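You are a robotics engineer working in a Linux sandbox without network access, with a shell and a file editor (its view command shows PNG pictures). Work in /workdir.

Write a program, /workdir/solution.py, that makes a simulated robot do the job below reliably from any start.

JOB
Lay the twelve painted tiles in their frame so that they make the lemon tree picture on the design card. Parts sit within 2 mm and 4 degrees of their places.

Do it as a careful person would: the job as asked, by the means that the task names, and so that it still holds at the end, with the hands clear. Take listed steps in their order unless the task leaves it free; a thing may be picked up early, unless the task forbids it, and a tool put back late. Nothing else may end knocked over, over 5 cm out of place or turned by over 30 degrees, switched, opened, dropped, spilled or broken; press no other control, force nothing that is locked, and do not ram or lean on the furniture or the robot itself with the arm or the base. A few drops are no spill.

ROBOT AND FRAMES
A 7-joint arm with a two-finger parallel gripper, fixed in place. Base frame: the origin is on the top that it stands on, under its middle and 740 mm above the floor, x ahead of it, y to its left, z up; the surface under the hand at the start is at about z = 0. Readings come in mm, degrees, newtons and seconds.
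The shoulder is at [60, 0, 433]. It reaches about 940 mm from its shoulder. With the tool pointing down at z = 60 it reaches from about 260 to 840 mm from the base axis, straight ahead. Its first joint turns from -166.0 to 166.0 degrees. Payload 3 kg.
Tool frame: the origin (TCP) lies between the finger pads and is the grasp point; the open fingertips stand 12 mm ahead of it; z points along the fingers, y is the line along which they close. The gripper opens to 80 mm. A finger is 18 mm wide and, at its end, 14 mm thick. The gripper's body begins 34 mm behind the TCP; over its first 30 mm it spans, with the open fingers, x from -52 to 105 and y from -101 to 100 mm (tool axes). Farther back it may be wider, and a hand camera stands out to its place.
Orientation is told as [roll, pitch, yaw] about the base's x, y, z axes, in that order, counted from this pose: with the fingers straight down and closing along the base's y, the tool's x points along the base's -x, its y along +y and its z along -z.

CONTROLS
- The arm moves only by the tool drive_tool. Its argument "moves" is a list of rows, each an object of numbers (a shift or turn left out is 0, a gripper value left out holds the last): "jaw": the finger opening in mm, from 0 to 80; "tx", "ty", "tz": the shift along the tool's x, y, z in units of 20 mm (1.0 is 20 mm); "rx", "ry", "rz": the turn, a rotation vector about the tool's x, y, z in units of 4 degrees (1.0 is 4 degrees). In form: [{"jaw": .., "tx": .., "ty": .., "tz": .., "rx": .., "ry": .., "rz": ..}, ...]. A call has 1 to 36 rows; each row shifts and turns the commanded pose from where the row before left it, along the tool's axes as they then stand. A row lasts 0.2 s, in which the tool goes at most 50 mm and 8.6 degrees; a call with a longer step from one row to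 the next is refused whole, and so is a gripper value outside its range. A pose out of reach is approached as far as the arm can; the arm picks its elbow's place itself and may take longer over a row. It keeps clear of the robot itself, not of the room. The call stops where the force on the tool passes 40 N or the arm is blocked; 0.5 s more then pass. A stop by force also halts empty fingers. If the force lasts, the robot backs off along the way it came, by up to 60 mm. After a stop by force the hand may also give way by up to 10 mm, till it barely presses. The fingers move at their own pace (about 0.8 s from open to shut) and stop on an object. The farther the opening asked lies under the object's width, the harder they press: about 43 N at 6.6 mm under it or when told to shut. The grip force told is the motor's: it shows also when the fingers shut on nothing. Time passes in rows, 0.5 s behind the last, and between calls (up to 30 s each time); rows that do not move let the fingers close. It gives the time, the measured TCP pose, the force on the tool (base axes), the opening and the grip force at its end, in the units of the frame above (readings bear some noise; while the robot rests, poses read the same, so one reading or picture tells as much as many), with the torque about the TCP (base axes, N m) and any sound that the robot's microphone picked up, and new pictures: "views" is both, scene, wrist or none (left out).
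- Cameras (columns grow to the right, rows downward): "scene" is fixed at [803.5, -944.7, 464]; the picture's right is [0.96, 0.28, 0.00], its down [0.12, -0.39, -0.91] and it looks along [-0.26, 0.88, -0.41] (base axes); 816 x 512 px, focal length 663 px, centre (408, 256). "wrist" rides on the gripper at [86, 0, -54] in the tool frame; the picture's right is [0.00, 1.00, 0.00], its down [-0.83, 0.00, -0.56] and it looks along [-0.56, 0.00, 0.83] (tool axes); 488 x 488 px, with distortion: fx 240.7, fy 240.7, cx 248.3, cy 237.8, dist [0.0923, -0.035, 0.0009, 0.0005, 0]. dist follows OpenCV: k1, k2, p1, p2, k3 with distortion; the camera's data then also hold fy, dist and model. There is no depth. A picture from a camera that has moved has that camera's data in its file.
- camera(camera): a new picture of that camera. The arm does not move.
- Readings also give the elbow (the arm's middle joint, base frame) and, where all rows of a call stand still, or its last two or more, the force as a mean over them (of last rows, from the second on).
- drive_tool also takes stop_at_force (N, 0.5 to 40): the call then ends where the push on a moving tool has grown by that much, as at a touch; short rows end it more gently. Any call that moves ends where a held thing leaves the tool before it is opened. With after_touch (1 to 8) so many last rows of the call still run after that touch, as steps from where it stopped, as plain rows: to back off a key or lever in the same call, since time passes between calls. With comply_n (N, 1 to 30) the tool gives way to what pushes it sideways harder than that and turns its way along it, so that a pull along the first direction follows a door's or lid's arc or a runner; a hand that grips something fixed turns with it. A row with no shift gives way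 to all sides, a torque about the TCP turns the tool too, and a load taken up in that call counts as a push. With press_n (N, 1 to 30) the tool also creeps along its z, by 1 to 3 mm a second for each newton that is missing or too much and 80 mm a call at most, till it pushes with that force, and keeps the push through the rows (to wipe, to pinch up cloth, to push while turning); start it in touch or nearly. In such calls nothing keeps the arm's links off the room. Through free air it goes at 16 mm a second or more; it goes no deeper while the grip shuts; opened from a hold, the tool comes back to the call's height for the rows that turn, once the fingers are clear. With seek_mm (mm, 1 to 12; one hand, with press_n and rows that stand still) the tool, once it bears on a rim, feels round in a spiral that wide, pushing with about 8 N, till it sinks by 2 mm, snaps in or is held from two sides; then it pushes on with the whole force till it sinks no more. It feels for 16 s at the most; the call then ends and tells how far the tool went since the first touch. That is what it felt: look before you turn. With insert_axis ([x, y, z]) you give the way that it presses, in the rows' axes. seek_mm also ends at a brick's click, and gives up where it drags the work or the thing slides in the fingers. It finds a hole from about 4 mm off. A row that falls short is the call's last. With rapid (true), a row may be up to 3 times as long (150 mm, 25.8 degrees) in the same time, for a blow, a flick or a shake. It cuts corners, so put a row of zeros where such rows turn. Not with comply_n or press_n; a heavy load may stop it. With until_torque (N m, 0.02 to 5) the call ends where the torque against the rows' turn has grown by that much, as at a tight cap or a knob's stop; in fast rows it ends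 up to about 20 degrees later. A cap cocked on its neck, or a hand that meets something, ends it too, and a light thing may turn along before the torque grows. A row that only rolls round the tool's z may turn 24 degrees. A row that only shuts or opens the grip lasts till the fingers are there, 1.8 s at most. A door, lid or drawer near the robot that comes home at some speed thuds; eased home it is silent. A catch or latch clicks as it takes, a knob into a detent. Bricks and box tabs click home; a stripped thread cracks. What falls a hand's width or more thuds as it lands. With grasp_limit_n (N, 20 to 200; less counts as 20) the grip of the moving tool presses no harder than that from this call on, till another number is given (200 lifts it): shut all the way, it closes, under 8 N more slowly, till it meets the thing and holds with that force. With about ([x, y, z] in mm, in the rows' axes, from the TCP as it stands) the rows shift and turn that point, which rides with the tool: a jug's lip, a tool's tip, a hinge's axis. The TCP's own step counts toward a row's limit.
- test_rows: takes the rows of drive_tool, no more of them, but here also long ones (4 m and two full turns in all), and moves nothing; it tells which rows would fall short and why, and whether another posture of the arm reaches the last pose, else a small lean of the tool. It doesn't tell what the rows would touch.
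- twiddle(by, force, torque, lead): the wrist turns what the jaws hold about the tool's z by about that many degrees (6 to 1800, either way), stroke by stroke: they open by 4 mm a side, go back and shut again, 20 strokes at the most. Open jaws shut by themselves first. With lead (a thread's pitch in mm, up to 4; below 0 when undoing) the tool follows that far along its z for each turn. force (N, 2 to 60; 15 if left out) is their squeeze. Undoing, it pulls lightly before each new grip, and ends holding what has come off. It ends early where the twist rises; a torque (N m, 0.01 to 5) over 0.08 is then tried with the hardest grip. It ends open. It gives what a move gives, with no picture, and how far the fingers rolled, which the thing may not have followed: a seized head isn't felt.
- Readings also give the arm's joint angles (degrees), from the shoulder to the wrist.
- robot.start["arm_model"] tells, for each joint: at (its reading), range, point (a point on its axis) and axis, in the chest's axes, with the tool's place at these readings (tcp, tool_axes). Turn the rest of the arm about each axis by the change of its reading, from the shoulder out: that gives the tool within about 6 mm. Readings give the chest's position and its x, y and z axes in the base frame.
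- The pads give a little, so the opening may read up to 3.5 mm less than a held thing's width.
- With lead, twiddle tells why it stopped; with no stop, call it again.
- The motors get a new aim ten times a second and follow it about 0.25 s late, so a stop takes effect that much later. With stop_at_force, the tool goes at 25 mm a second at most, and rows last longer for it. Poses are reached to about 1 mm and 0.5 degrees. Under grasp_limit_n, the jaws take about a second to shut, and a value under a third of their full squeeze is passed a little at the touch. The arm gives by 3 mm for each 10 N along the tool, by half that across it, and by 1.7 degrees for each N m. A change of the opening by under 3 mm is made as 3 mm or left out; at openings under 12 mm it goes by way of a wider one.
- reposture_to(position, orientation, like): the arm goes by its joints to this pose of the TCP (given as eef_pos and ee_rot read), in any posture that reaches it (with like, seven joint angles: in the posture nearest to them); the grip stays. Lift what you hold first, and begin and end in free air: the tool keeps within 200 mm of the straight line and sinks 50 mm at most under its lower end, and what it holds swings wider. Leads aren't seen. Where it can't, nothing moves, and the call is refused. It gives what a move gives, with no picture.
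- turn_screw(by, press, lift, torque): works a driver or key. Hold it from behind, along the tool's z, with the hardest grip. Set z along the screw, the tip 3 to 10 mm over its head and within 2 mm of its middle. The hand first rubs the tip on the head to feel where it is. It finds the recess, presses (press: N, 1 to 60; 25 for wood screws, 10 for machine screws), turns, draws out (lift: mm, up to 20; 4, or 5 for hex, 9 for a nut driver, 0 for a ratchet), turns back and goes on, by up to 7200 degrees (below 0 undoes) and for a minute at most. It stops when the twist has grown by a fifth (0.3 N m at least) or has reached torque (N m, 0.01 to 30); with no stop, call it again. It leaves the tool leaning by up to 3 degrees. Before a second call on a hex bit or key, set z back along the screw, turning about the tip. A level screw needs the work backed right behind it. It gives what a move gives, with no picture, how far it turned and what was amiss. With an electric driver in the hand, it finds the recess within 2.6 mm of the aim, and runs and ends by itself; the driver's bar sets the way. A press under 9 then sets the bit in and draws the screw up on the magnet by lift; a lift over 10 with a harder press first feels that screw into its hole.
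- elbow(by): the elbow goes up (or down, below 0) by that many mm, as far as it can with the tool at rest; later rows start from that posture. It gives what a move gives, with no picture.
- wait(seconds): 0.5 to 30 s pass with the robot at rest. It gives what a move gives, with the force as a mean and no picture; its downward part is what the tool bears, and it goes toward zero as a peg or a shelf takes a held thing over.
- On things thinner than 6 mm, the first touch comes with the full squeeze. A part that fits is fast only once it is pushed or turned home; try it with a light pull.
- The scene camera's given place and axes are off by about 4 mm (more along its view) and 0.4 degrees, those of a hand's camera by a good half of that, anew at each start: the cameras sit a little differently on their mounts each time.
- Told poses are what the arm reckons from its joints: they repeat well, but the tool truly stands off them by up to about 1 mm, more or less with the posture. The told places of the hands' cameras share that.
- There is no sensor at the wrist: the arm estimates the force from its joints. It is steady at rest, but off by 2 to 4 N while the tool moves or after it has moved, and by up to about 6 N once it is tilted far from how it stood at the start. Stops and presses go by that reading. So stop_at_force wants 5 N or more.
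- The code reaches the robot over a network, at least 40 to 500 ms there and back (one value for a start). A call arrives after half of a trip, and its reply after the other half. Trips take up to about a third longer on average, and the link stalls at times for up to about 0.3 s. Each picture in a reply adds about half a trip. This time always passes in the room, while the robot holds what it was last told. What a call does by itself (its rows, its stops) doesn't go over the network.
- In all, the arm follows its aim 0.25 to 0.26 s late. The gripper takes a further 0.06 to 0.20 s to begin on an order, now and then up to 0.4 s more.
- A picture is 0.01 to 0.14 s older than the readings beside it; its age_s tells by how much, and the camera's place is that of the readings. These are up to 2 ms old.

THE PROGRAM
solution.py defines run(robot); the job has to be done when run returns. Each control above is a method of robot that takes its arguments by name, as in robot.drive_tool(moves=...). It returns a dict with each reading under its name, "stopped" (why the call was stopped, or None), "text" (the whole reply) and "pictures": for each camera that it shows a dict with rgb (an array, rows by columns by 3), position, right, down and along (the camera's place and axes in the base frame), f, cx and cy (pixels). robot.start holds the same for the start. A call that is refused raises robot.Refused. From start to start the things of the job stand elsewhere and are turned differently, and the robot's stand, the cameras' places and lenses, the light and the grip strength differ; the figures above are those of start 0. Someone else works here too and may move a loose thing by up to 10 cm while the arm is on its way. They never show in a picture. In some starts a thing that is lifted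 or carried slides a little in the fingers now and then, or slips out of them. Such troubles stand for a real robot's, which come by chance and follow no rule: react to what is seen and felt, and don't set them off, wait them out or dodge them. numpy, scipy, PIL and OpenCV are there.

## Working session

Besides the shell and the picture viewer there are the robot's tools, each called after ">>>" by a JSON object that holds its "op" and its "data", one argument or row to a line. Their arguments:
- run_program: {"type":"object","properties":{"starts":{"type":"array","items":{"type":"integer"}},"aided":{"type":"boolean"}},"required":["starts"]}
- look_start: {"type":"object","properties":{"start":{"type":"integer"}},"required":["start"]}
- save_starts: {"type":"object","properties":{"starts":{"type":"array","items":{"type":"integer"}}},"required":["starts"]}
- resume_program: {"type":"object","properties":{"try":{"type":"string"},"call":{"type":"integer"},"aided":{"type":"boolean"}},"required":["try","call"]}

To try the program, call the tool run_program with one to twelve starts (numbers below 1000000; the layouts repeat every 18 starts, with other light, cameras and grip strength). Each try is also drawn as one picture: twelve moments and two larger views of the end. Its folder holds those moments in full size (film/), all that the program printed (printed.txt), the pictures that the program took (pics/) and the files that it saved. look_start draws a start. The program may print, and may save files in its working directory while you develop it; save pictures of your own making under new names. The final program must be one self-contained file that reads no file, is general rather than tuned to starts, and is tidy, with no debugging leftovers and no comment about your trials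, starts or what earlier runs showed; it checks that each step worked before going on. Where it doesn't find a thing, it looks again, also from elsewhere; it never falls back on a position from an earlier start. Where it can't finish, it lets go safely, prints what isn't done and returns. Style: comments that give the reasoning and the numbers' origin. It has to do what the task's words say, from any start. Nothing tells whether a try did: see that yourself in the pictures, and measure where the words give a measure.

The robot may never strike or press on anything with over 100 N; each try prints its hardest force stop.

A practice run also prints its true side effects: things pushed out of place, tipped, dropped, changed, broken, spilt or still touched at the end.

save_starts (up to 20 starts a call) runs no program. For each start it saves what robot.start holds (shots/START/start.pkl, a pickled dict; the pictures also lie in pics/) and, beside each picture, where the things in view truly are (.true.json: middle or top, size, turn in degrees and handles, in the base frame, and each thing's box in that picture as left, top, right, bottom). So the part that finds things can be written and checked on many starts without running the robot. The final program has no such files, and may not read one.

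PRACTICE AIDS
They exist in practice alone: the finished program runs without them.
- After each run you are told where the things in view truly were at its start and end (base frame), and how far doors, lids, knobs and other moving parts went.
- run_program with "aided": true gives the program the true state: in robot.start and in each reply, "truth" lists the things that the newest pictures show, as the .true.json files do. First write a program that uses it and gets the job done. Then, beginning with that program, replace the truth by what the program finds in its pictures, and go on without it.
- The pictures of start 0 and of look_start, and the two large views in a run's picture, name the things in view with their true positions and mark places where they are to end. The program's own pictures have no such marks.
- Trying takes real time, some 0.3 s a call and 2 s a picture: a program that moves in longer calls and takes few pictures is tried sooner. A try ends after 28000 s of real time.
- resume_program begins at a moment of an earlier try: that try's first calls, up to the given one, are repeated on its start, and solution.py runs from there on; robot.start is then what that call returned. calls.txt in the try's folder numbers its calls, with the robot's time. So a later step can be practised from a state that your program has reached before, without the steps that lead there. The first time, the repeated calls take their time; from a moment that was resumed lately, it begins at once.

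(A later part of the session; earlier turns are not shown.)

```bash
cd /workdir && ls && cat build.sh && wc -l src/*.py && cat src/a_head.py src/b_vision.py
```

```text
build.sh
dev
pics
runs
shots
solution.py
src
src_bak1
start0
#!/bin/sh
cd /workdir
cat src/a_head.py src/b_vision.py src/c_arm.py src/d_plan.py src/e_job.py > dev/lib.py
if [ "$1" = dbg ]; then cat dev/lib.py src/z_debug.py > solution.py; else cp dev/lib.py solution.py; fi
python3 -m pyflakes dev/lib.py 2>/dev/null; python3 -c "import ast;ast.parse(open('/workdir/solution.py').read())"
  170 src/a_head.py
  457 src/b_vision.py
  303 src/c_arm.py
  165 src/d_plan.py
  478 src/e_job.py
   39 src/z_debug.py
 1612 total
"""Lay twelve painted tiles in their frame as the design card shows them.

The picture is read off the card with the hand camera and cut into twelve cells. The cells
tell which tile is which and which way up it lies. A tile is taken by the top few millimetres
of its sides, so that it is already in its pocket when the fingertips come level with its
neighbours. One picture over the pocket measures both the held tile and the frame, so the
camera's and the arm's errors cancel. Each tile is looked at again once it is let go.

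Lengths are in mm, angles in degrees. A pose is [x, y, z, roll, pitch, yaw] in the base frame.
The hand's own axes have z up when the fingers point down; its camera is then on the -x side.
"""
import collections
import copy
import itertools

import cv2
import numpy as np
from scipy.spatial.transform import Rotation

# Tiles, measured in hand camera pictures. Their pose is that of the middle of the painted face.
TILE = 54.0
TILE_THICK = 12.7           # they differ a little, from 12.0 to 13.4

# The frame. Its pose is that of the middle of the lattice's top. The widths come from
# hand camera pictures, the heights from touching floor, ribs and rim with a fingertip.
COLUMNS, ROWS = 4, 3
PITCH = 58.0
POCKET = 55.5               # so a tile has 0.75 mm of play to each side
LINING = (238.0, 180.0)     # the grey lattice, out to the wooden rim
FRAME = (266.0, 208.0)
FLOOR_Z, RIB_Z, RIM_Z = 12.0, 18.0, 20.0
SEATED_Z = FLOOR_Z + TILE_THICK
CELLS = range(COLUMNS * ROWS)   # numbered row by row from the picture's top left

# The card, measured in hand camera pictures. Its pose is that of the middle of its picture.
CARD_LEAN = 60.0
CARD_MIDDLE_Z = 126.5
CARD_CELL = 82.8
CARD_BORDER = 9.4           # width of the picture's blue border
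CARD_WIDTH, CARD_DEPTH, CARD_HEIGHT = 360.0, 193.0, 265.0

# The hand, from the robot's description.
TIP = 12.0                  # fingertips under the TCP
CAMERA = np.array([-86.0, 0.0, 54.0])
CAMERA_LEAN = 34.0          # with the hand pitched by this the camera looks straight down
TOOL_AXES = np.diag([-1.0, 1.0, -1.0])      # the tool's axes in the hand's
SHOULDER = np.array([60.0, 0.0, 433.0])
UP = np.array([0.0, 0.0, 1.0])


# ---------------------------------------------------------------------------------------------
# Poses and fitting
# ---------------------------------------------------------------------------------------------

def level(x, y, z, yaw):
    return np.array([x, y, z, 0.0, 0.0, yaw])


def axes(pose):
    """The axes of one pose or of many, as matrix columns."""
    return Rotation.from_euler("xyz", np.asarray(pose, float)[..., 3:], degrees=True).as_matrix()


def to_base(pose, points):
    return np.asarray(points, float) @ axes(pose).T + pose[:3]


def to_local(pose, points):
    return (np.asarray(points, float) - pose[:3]) @ axes(pose)


def wrap(angle, period=360.0):
    return (angle + period / 2) % period - period / 2


def pose_of(position, matrix, yaw_near=0.0):
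    angles = Rotation.from_matrix(matrix).as_euler("xyz", degrees=True)
    angles[..., 2] = yaw_near + wrap(angles[..., 2] - yaw_near)
    return np.concatenate([position, angles], -1)


def spin(vector):
    return Rotation.from_rotvec(vector, degrees=True)


def leaning(position, lean, yaw):
    """Poses that are turned by yaw and then leant by a rotation vector in the base's axes."""
    return pose_of(position, (spin(lean) * spin(np.multiply.outer(yaw, UP))).as_matrix(), yaw)


def compose(outer, inner):
    """The base pose of something whose pose is given in the axes of outer."""
    return pose_of(to_base(outer, inner[:3]), axes(outer) @ axes(inner), outer[5] + inner[5])


def relative(outer, pose):
    """A base pose told in the axes of outer."""
    return pose_of(to_local(outer, pose[:3]), axes(outer).T @ axes(pose), pose[5] - outer[5])


def inverse(pose):
    return relative(pose, np.zeros(6))


def shifted(pose, by):
    return pose + np.r_[by, 0.0, 0.0, 0.0]


def raised(pose, by):
    return shifted(pose, UP * by)


def heading(yaw):
    angle = np.radians(yaw)
    return np.stack([np.cos(angle), np.sin(angle), np.zeros_like(angle)], -1)


def bearing(point):
    """The direction in which the arm reaches for a point."""
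    point = np.asarray(point)
    return np.degrees(np.arctan2(point[..., 1], point[..., 0] - SHOULDER[0]))


def apart(a, b):
    return float(np.hypot(a[0] - b[0], a[1] - b[1]))


def slope(pose):
    return np.degrees(np.arccos(np.clip(axes(pose)[..., 2, 2], -1.0, 1.0)))


def corners(low, high):
    return np.array(list(itertools.product(*zip(low, high))), float)


def grid(width, height, step):
    """Points of a centred rectangle in the xy plane, laid out like the pixels of a picture."""
    nx, ny = round(width / step), round(height / step)
    x, y = np.meshgrid((np.arange(nx) - (nx - 1) / 2) * step, ((ny - 1) / 2 - np.arange(ny)) * step)
    return np.stack([x, y, np.zeros_like(x)], -1)


def cell_middle(cell, pitch=PITCH):
    row, column = divmod(cell, COLUMNS)
    return np.array([column - (COLUMNS - 1) / 2, (ROWS - 1) / 2 - row, 0.0]) * pitch


def fit(residuals, start, spread, expected=None, rounds=6, step=0.2):
    """Gauss-Newton fit of residuals that are scaled to about 1, with outliers weighed down.

    Each parameter is drawn to its expected value as if that were known within its spread;
    a spread of 0 holds it where it is.
    """
    x = np.array(start, float)
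    expected = x.copy() if expected is None else np.asarray(expected, float)
    spread = np.asarray(spread, float)
    free = np.flatnonzero(spread)
    pull = 1.0 / spread[free] ** 2
    for _ in range(rounds):
        error = residuals(x)
        slopes = np.stack([residuals(x + step * np.eye(len(x))[i]) - error for i in free], 1) / step
        weighed = slopes / (1.0 + (error[:, None] / 2.0) ** 2)
        change = np.linalg.solve(weighed.T @ slopes + np.diag(pull),
                                 -weighed.T @ error - pull * (x - expected)[free])
        x[free] += change
        if np.abs(change).max() < 0.02:
            break
    return x


# ---------------------------------------------------------------------------------------------
# Pictures
# ---------------------------------------------------------------------------------------------

FAR_OFF = 3000.0    # a pixel position that stands for anything far outside the picture


def finger_hulls(hand, jaw):
    """Pad and stem of both fingers, each as the corners of a convex piece."""
    half = jaw / 2
    pad = corners((-10, half - 1, -TIP), (10, half + 15, 12))
    stem = np.r_[corners((-10, half + 5, 8), (10, half + 16, 12)),
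                 corners((-12, half, 26), (12, half + 28, 40))]
    return [to_base(hand, piece * [1, side, 1]) for piece in (pad, stem) for side in (1, -1)]


def told_place(picture):
    """The camera's pose as the picture tells it, with x to the right, y down and z ahead."""
    return pose_of(picture["position"], np.stack([picture["right"], picture["down"], picture["along"]], 1))


class View:
    """A picture with its camera. The hand's camera is placed by the hand's pose and its mount."""

    def __init__(self, picture, hand=None, mount=None):
        self.rgb = picture["rgb"].astype(np.float32)
        self.lens = picture
        self.hand = hand
        self.open = np.ones(self.rgb.shape[:2], np.uint8)
        self.place(told_place(picture) if hand is None else compose(hand, mount))
        if hand is not None:    # the hand's body fills the picture's lower edge
            body = self.project(to_base(hand, (-22.0, 0.0, 34.0)))
            self.open[int(body[1]) - 8:] = 0

    def place(self, camera):
        self.origin, self.axes = camera[:3], axes(camera)

    def project(self, points):
        """Pixels of base points; far outside the picture for points that the lens cannot see."""
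        local = (np.asarray(points, float) - self.origin) @ self.axes
        depth = np.maximum(local[..., 2], 1.0)
        x, y = local[..., 0] / depth, local[..., 1] / depth
        r2 = x * x + y * y
        if "dist" in self.lens:
            k1, k2, p1, p2, k3 = self.lens["dist"]
            r2 = np.minimum(r2, 2.2)    # the polynomial folds back beyond the picture's corners
            gain = 1 + r2 * (k1 + r2 * (k2 + r2 * k3))
            x, y = (x * gain + 2 * p1 * x * y + p2 * (r2 + 2 * x * x),
                    y * gain + 2 * p2 * x * y + p1 * (r2 + 2 * y * y))
        pixels = np.stack([self.lens["cx"] + self.lens["f"] * x,
                           self.lens["cy"] + self.lens.get("fy", self.lens["f"]) * y], -1)
        return np.where(local[..., 2:] > 1.0, np.clip(pixels, -FAR_OFF, FAR_OFF), FAR_OFF)

    def ray(self, pixel):
        """Direction through a pixel, without the distortion: good enough for a first guess."""
        x, y = (np.asarray(pixel) - (self.lens["cx"], self.lens["cy"])) / self.lens["f"]
        return self.axes @ (x, y, 1.0)

    def middle_on_table(self):
        """A point of the table round which a picture from above shows the most."""
        ray = self.ray((self.lens["cx"], self.lens["cy"] - 60.0))
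        return self.origin - ray * self.origin[2] / min(ray[2], -0.5)

    def without(self, hulls):
        """A copy of this view that leaves out what convex things hide, and some pixels round them."""
        view = copy.copy(self)
        view.open = self.open.copy()
        for hull in hulls:
            # Corners may lie behind the camera, so take what is in front of it of all lines between them.
            pixels = self.project(np.linspace(hull[:, None], hull[None], 25)).reshape(-1, 2)
            pixels = pixels[np.abs(pixels).max(1) < FAR_OFF]
            if len(pixels):
                border = cv2.convexHull(np.round(pixels).astype(np.int32))
                cv2.fillConvexPoly(view.open, border, 0)
                cv2.polylines(view.open, [border], True, 0, 4)
        return view

    def coarseness(self, point):
        """The width of a pixel at a point, in mm."""
        return float(np.linalg.norm(point[:3] - self.origin) / self.lens["f"])

    def sample(self, points, image=None):
        """Values of the picture (or an image made of it) at a 2-D array of base points,
        and which of the points are in sight."""
        pixels = self.project(points).astype(np.float32)
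        values = cv2.remap(self.rgb if image is None else image, pixels, None, cv2.INTER_LINEAR,
                           borderMode=cv2.BORDER_REPLICATE)
        return values, cv2.remap(self.open, pixels, None, cv2.INTER_NEAREST) > 0


def blur(image, sigma):
    return cv2.GaussianBlur(image, (0, 0), sigma, borderType=cv2.BORDER_REFLECT)


class Edges:
    """Where a picture shows the edges of a flat model.

    Each model point has a normal in the model's xy plane along which a grey image gets brighter,
    or a colour image changes in any way. The steepest rise within reach of the point is taken,
    if it is at least least per mm.
    """

    def __init__(self, view, image, pose, points, normals, reach, least):
        self.view = view
        self.model_normals = normals
        along = np.cross(UP, normals)
        offsets = np.linspace(-reach, reach, 25)
        across = points[:, None] + offsets[:, None] * normals[:, None]
        strips = [view.sample(to_base(pose, across + t * along[:, None]), image)
                  for t in (-3.0, -1.5, 0.0, 1.5, 3.0)]
        rise = np.gradient(np.mean([values for values, _ in strips], 0), offsets, axis=1)
        rise = cv2.blur(rise, (5, 1), borderType=cv2.BORDER_REPLICATE)
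        if rise.ndim == 3:
            rise = np.linalg.norm(rise, axis=2)
        top = np.clip(rise.argmax(1), 1, len(offsets) - 2)
        before, peak, after = (rise[np.arange(len(top)), top + i] for i in (-1, 0, 1))
        self.in_sight = np.all([seen for _, seen in strips], (0, 2))
        self.found = self.in_sight & (peak > least) & (peak >= before) & (peak >= after)
        between = 0.5 * (before - after) / np.minimum(before - 2 * peak + after, -1e-6)
        spot = points + (offsets[top] + between * (offsets[1] - offsets[0]))[:, None] * normals
        self.points = points[self.found]
        self.pixels = view.project(to_base(pose, spot[self.found]))
        tangent = view.project(to_base(pose, (spot + along)[self.found])) - self.pixels
        self.normals = tangent[:, ::-1] * (1, -1) / np.linalg.norm(tangent, axis=1)[:, None]

    def misses(self, pose):
        """How many pixels each found edge lies off the model at this pose."""
        return ((self.view.project(to_base(pose, self.points)) - self.pixels) * self.normals).sum(1)


def outline(width, height, spacing, short=6.0):
    """Points along the sides of a centred rectangle, short of its corners, and outward normals."""
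    points, normals = [], []
    for normal, depth, length in (((1, 0, 0), width, height), ((-1, 0, 0), width, height),
                                  ((0, 1, 0), height, width), ((0, -1, 0), height, width)):
        for t in np.linspace(short - length / 2, length / 2 - short, round(length / spacing)):
            points.append(np.multiply(normal, depth / 2) + t * np.cross(UP, normal))
            normals.append(normal)
    return np.array(points), np.array(normals, float)


# ---------------------------------------------------------------------------------------------
# The card
# ---------------------------------------------------------------------------------------------

def card_pose(x, y, yaw):
    return np.array([x, y, CARD_MIDDLE_Z, CARD_LEAN, 0.0, yaw])


def card_hull(card):
    """The corners of the card and of its prop's foot."""
    front, run = -card[2] / np.tan(np.radians(CARD_LEAN)), CARD_HEIGHT / np.tan(np.radians(CARD_LEAN))
    return to_base(level(*card[:2], 0.0, card[5]),
                   [(side * CARD_WIDTH / 2, front + y, z) for side in (-1, 1)
                    for y, z in ((0.0, 0.0), (run, CARD_HEIGHT), (run, 0.0))])


def fit_card(view, pose, spread):
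    """Fit the edges of the blue border. Gives the pose and the share of the border that fits."""
    width, height = COLUMNS * CARD_CELL, ROWS * CARD_CELL
    outer, outward = outline(width, height, 10.0, 16.0)
    points = np.r_[outer + 0.3 * outward, outer - CARD_BORDER * outward]    # 0.3: a printed hairline
    normals = np.r_[outward, -outward]
    red = np.ascontiguousarray(view.rgb[..., 0])    # dark in the border, bright on both sides
    expected = pose
    for reach in (9.0, 5.0, 3.0):
        edges = Edges(view, red, pose, points, normals, reach, 3.0)
        if edges.found.sum() < 20:
            return pose, 0.0
        pose = fit(lambda p: edges.misses(p) / (reach / 10), pose, spread, expected)
    return pose, np.sum(np.abs(edges.misses(pose)) < 1.5) / len(points)


def find_card(view):
    """The card's pose from its blue border, or None."""
    red, green, blue = np.moveaxis(blur(view.rgb, 0.7), -1, 0)
    mask = ((blue > 1.5 * red + 10) & (blue > 1.15 * green) & (view.open > 0)).astype(np.uint8)
    distance = cv2.distanceTransform(1 - mask, cv2.DIST_L2, 5)
    ring, _ = outline(COLUMNS * CARD_CELL - CARD_BORDER, ROWS * CARD_CELL - CARD_BORDER, 20.0)

    def off_blue(pose):
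        pixels, seen = view.sample(to_base(pose, ring)[None], distance)
        return np.where(seen, pixels * view.coarseness(pose), 15.0)[0]

    # Try the card at all distances and turns behind each of the largest blue patches.
    boxes = cv2.connectedComponentsWithStats(cv2.dilate(mask, np.ones((5, 5), np.uint8)))[2][1:]
    guesses = []
    for left, top, width, height, _ in sorted(boxes, key=lambda box: -box[2] * box[3])[:3]:
        ray = view.ray((left + width / 2, top + height / 2))
        facing = np.degrees(np.arctan2(ray[1], ray[0])) - 90
        for far, turn in itertools.product(np.geomspace(200, 2500, 48), range(-70, 71, 14)):
            guesses.append(card_pose(*(view.origin + far * ray)[:2], facing + turn))
    guesses.sort(key=lambda pose: np.minimum(off_blue(pose), 30.0).mean())
    best, best_share = None, 0.3    # the arm or the picture's edge may hide half of the border
    for guess in guesses[:6]:
        rough = fit(lambda p: off_blue(p) / 4.0, guess, (60, 60, 8, 0, 0, 20), rounds=25, step=0.5)
        pose, share = fit_card(view, rough, (30, 30, 8, 1, 0.5, 10))
        if share > best_share and abs(pose[2] - CARD_MIDDLE_Z) < 30:
            best, best_share = pose, share
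    return best


# ---------------------------------------------------------------------------------------------
# The tiles
# ---------------------------------------------------------------------------------------------

FACE_STEP = 0.75            # mm between the samples of a tile's face
FACE_SIZE = TILE - 6.0      # without the rounded edge and what blurs in over it
FACE = grid(FACE_SIZE, FACE_SIZE, FACE_STEP)
SAME_FACE = 0.8             # a tile correlates with its own cell by over 0.9, with others by under 0.65

# How far a pose may be off a guess: flat on a level surface, or lying anyhow.
FLAT = (10.0, 10.0, 0.0, 0.0, 0.0, 15.0)
ANYHOW = (10.0, 10.0, 10.0, 10.0, 10.0, 15.0)


def read_design(view, card):
    """The twelve faces as the card shows them. A tile lacks the part of its cell in the joint."""
    faces = [view.sample(to_base(card, FACE * CARD_CELL / PITCH + cell_middle(cell, CARD_CELL)))
             for cell in CELLS]
    return [face for face, _ in faces], min(seen.mean() for _, seen in faces)


def pattern(face, seen, grain):
    """A face's detail at the scale of grain (mm), freed of its lighting and scaled to unit size."""
    colour = np.log(face + 25.0)
    weight = seen.astype(np.float32)[..., None]
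    fine, broad = (blur(colour * weight, sigma) / (blur(weight, sigma)[..., None] + 1e-4)
                   for sigma in (grain / FACE_STEP, 4 * grain / FACE_STEP))
    detail = (fine - broad)[::2, ::2][seen[::2, ::2]]
    return detail.ravel() / (np.sqrt(np.mean(detail ** 2)) + 1e-6)


def tile_hull(tile):
    return to_base(tile, corners((-TILE / 2, -TILE / 2, -TILE_THICK), (TILE / 2, TILE / 2, 0.0)))


def in_sight(view, tile):
    return view.sample(to_base(tile, FACE[::4, ::4]))[1].mean() > 0.7


def fit_face(view, face, pose, spread):
    """Move a tile's pose until its face fits the picture. Gives the pose and the correlation."""
    def look(p):
        return view.sample(to_base(p, FACE))

    expected, match = pose, 0.0
    for grain in (2.5, np.clip(0.8 * view.coarseness(pose), 1.0, 2.0)):
        seen = look(pose)[1]
        if seen.mean() < 0.5:
            return pose, 0.0
        wanted = pattern(face, seen, grain)
        # Neighbouring samples are not independent, hence the weight well under 1 / noise.
        pose = fit(lambda p: (pattern(look(p)[0], seen, grain) - wanted) / (0.8 * grain),
                   pose, spread, expected, rounds=10, step=0.25)
        match = float(np.mean(pattern(look(pose)[0], seen, grain) * wanted))
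        if match < 0.5:
            break
    return pose, match


def fit_outline(view, pose, spread):
    """Refine a tile's pose by its outline, which is truer than the painting (good to 1 mm).

    Also gives the number of outline points that fit.
    """
    points, outward = outline(TILE, TILE, 3.5, 5.0)
    # A side that shows as a thin strip has two edges that cannot be told apart, so it is left out.
    # The paint runs 0.7 mm down a side that shows; elsewhere the rounded edge makes the outline.
    to_camera = to_local(pose, view.origin) - points
    strip = (SEATED_Z - RIB_Z) * (to_camera * outward).sum(1) / to_camera[:, 2]
    clear = (strip < 0.0) | (strip > 2.0)
    points, outward = (points - np.outer(np.where(strip > 0.0, 0.7, 0.3), UP))[clear], outward[clear]
    expected = pose
    for reach in (1.8, 1.4, 1.2):   # well short of a neighbour's edge, 4 mm away
        edges = Edges(view, view.rgb, pose, points, outward, reach, 8.0)
        if edges.found.sum() < 20:
            return pose, 0
        pose = fit(lambda p: edges.misses(p) / (0.25 * reach), pose, spread, expected, step=0.05)
    return pose, np.sum(np.abs(edges.misses(pose)) < 0.5)


def measure_tile(view, face, guesses, spread):
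    """The pose of the tile with this face if it lies near one of the guesses, else None."""
    for guess in guesses:
        # The painting alone may put the height 5 mm wrong, so the guess's own height is tried too.
        fits = [fit_face(view, face, guess, freedom) for freedom in sorted({FLAT, spread})]
        poses = [pose for pose, match in fits if match > SAME_FACE]
        if poses and view.coarseness(poses[-1]) > 1.0:
            return poses[-1]
        if poses:
            return max((fit_outline(view, pose, spread) for pose in poses), key=lambda found: found[1])[0]
    return None


def top_view(view, middle, height, size, step):
    """The level plane at a height as seen from straight above, and where it is in sight."""
    points = grid(size, size, step / 2) + (middle[0], middle[1], height)
    image, seen = view.sample(points)
    shape = (len(points) // 2,) * 2
    return (cv2.resize(image, shape, interpolation=cv2.INTER_AREA),
            cv2.resize(seen.astype(np.float32), shape, interpolation=cv2.INTER_AREA) > 0.9)


def turned(image, yaw):
    """A top view with the direction yaw made its right, by a turn about its middle."""
    middle = (len(image) - 1) / 2
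    matrix = cv2.getRotationMatrix2D((middle, middle), -float(yaw), 1.0)
    return cv2.warpAffine(image, matrix, image.shape[1::-1], borderMode=cv2.BORDER_REPLICATE)


def window_pose(middle, height, yaw, step, image, window, row, column):
    """The pose of a window whose top left corner is at (row, column) of a turned top view."""
    x = (column + window[1] / 2 - image.shape[1] / 2) * step
    y = (image.shape[0] / 2 - row - window[0] / 2) * step
    return compose(level(middle[0], middle[1], height, yaw), level(x, y, 0.0, 0.0))


def unit_rows(patches):
    patches = patches - patches.mean((1, 2), keepdims=True)
    rows = patches.reshape(len(patches), -1)
    return rows / (np.linalg.norm(rows, axis=1, keepdims=True) + 1e-6)


def spot_tiles(view, faces, cells, middle, size, height=TILE_THICK):
    """For each of the cells, the few rough poses at which a picture looks most like its tile."""
    count = 12
    step = FACE_SIZE / count
    image, seen = top_view(view, middle, height, size, step)
    image = blur(image, 0.6)
    # Bare wood is of one hue, and every tile has several: only such places are worth trying.
    hue = np.log((image[..., 2] + 20) / (image[..., 0] + 20))
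    box = (count - 2, count - 2)
    varied = cv2.blur(hue ** 2, box) - cv2.blur(hue, box) ** 2 > 0.07 ** 2
    worth = (varied & (cv2.blur(seen.astype(np.float32), box) > 0.8)).astype(np.float32)
    small = [blur(cv2.resize(faces[cell], (count, count), interpolation=cv2.INTER_AREA), 0.6)
             for cell in cells]
    wanted = unit_rows(np.array([np.rot90(face, k) for face in small for k in range(4)]))
    hits = {cell: [] for cell in cells}
    for yaw in np.arange(0.0, 90.0, 10.0):
        windows = np.lib.stride_tricks.sliding_window_view(turned(image, yaw), (count, count, 3))
        inside = turned(worth, yaw)[count // 2:, count // 2:][:len(windows), :len(windows)]
        rows, columns = np.nonzero(inside > 0.5)
        if not len(rows):
            continue
        scores = np.concatenate([unit_rows(windows[rows[i:i + 4000], columns[i:i + 4000], 0]) @ wanted.T
                                 for i in range(0, len(rows), 4000)])
        for index, best in enumerate(scores.argmax(0)):
            pose = window_pose(middle, height, yaw, step, image, (count, count), rows[best], columns[best])
            pose[5] += 90.0 * (index % 4)
            hits[cells[index // 4]].append((scores[best, index], pose))
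    spots = {cell: [] for cell in cells}
    for cell in cells:
        for score, pose in sorted(hits[cell], key=lambda hit: -hit[0]):
            known = any(apart(pose, other) < 15 and abs(wrap(pose[5] - other[5])) < 45 for other in spots[cell])
            if score > 0.6 and not known and len(spots[cell]) < 4:
                spots[cell].append(pose)
    return spots


# ---------------------------------------------------------------------------------------------
# The frame
# ---------------------------------------------------------------------------------------------

def colour_kinds(image):
    """How much each pixel looks like the frame's brown rim, its grey lattice and the table."""
    # Log ratios to green hardly change with the light. Measured (red, blue): rim (0.3, -0.35),
    # table (0.2, -0.6), lattice (0, 0), each within about 0.08 in red and 0.2 in blue.
    red, blue = (np.log((image[..., i] + 8) / (image[..., 1] + 8)) for i in (0, 2))
    brown = np.clip((red + 0.3 * blue - 0.07) / 0.08, 0, 1) * (blue < -0.1)
    grey = np.clip((0.3 - np.abs(red) - np.abs(blue)) / 0.15, 0, 1)
    wood = (1 - brown) * (blue < -0.3) * (red > 0.03)
    return np.dstack([brown, grey, wood]).astype(np.float32)


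def spot_frame(view, middle, size, filled=()):
    """The rough pose, up to half a turn, at which a picture looks most like the frame.

    Also gives a score, which is 1 for a whole frame in plain sight and near 0 for no frame.
    """
    step = 4.0
    image, seen = top_view(view, middle, RIB_Z, size, step)
    kinds = colour_kinds(image) * seen[..., None]

    def within(points, extent):
        return np.all(np.abs(points[..., :2]) < np.divide(extent, 2), -1)

    points = grid(FRAME[0] + 38, FRAME[1] + 40, 1.0)
    whole, lining = within(points, FRAME), within(points, LINING)
    votes = np.zeros(points.shape, np.float32)
    votes[lining] = np.array([-1.0, 1.0, -1.0]) * 0.35 / lining.sum()
    for cell in filled:     # a tile may show any colour but the table's
        votes[within(points - cell_middle(cell), (PITCH, PITCH))] *= (0, 0, 1)
    votes[whole & ~lining] = np.array([1.0, -1.0, -1.0]) * 0.45 / (whole & ~lining).sum()
    votes[~whole] = np.array([0.0, -1.0, 1.0]) * 0.2 / (~whole).sum()
    votes = cv2.resize(votes, None, fx=1 / step, fy=1 / step, interpolation=cv2.INTER_AREA) * step ** 2

    def attempt(yaw):
        scores = cv2.matchTemplate(turned(kinds, yaw), votes, cv2.TM_CCORR)
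        row, column = np.unravel_index(scores.argmax(), scores.shape)
        return (window_pose(middle, RIB_Z, yaw, step, kinds, votes.shape, row, column),
                float(scores[row, column]))

    rough = max(map(attempt, np.arange(0, 360 if filled else 180, 6)), key=lambda hit: hit[1])[0]
    return max(map(attempt, rough[5] + np.arange(-4, 5)), key=lambda hit: hit[1])


def lattice_edges(view, pose, empty, reach):
    """The rims of the empty pockets: the ribs' tops are brighter than the walls and the floor."""
    points, outward = outline(POCKET, POCKET, 9.0, 8.0)
    return Edges(view, view.rgb.mean(-1), pose,
                 np.concatenate([points + cell_middle(cell) for cell in empty]),
                 np.tile(outward, (len(empty), 1)), reach, 6.0)


def seat_pose(frame, cell):
    return compose(frame, level(*cell_middle(cell)[:2], SEATED_Z - RIB_Z, 0.0))


def measure_frame(view, guess, laid):
    """The frame's pose if it lies within some 6 mm of the guess, else None.

    laid holds the faces of the tiles in it, by cell. Those tiles give its pose to within their
    play, and the rims of the empty pockets then give it to about 0.1 mm.
    """
    guess, spread = level(*guess[:2], RIB_Z, guess[5]), (10.0, 10.0, 0.5, 0.2, 0.2, 3.0)
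    shown = [cell for cell in laid if in_sight(view, seat_pose(guess, cell))]
    tiles = {cell: measure_tile(view, laid[cell], [seat_pose(guess, cell)], FLAT) for cell in shown}
    tiles = {cell: tile for cell, tile in tiles.items() if tile is not None}
    if 2 * len(tiles) < len(shown):
        return None

    def tile_misses(pose):
        return np.ravel([tile_hull(seat_pose(pose, cell))[1::2, :2] - tile_hull(tile)[1::2, :2]
                         for cell, tile in tiles.items()])

    pose = fit(tile_misses, guess, spread) if tiles else guess
    empty = [cell for cell in CELLS if cell not in laid]
    for reach in ((2.0, 1.2) if tiles else (7.0, 4.0, 2.0, 1.2)) if empty else ():
        edges = lattice_edges(view.without(tile_hull(seat_pose(pose, cell)) for cell in laid), pose, empty, reach)
        if edges.found.sum() < 8:
            return pose if len(tiles) > 1 else None
        pose = fit(lambda p: np.r_[edges.misses(p) / (0.25 * reach), tile_misses(p)], pose, spread, guess, step=0.05)
    if tiles:
        return pose
    # Edges of every direction have to fit. They would do so one pocket further on too,
    # but there the rim would not be brown.
    fitting = np.zeros(len(edges.found), bool)
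    fitting[edges.found] = np.abs(edges.misses(pose)) < 1.0
    sides = [edges.in_sight & (edges.model_normals @ heading(yaw) > 0.5) for yaw in (0, 90, 180, 270)]
    rim, seen = view.sample(to_base(pose, outline(*np.add(FRAME, LINING) / 2, 6.0)[0] + (RIM_Z - RIB_Z) * UP)[None])
    if all(fitting[side].sum() >= 0.4 * side.sum() for side in sides) and fitting.sum() >= 20 \
            and colour_kinds(rim)[seen, 0].sum() > 0.7 * seen.sum():
        return pose
    return None
```

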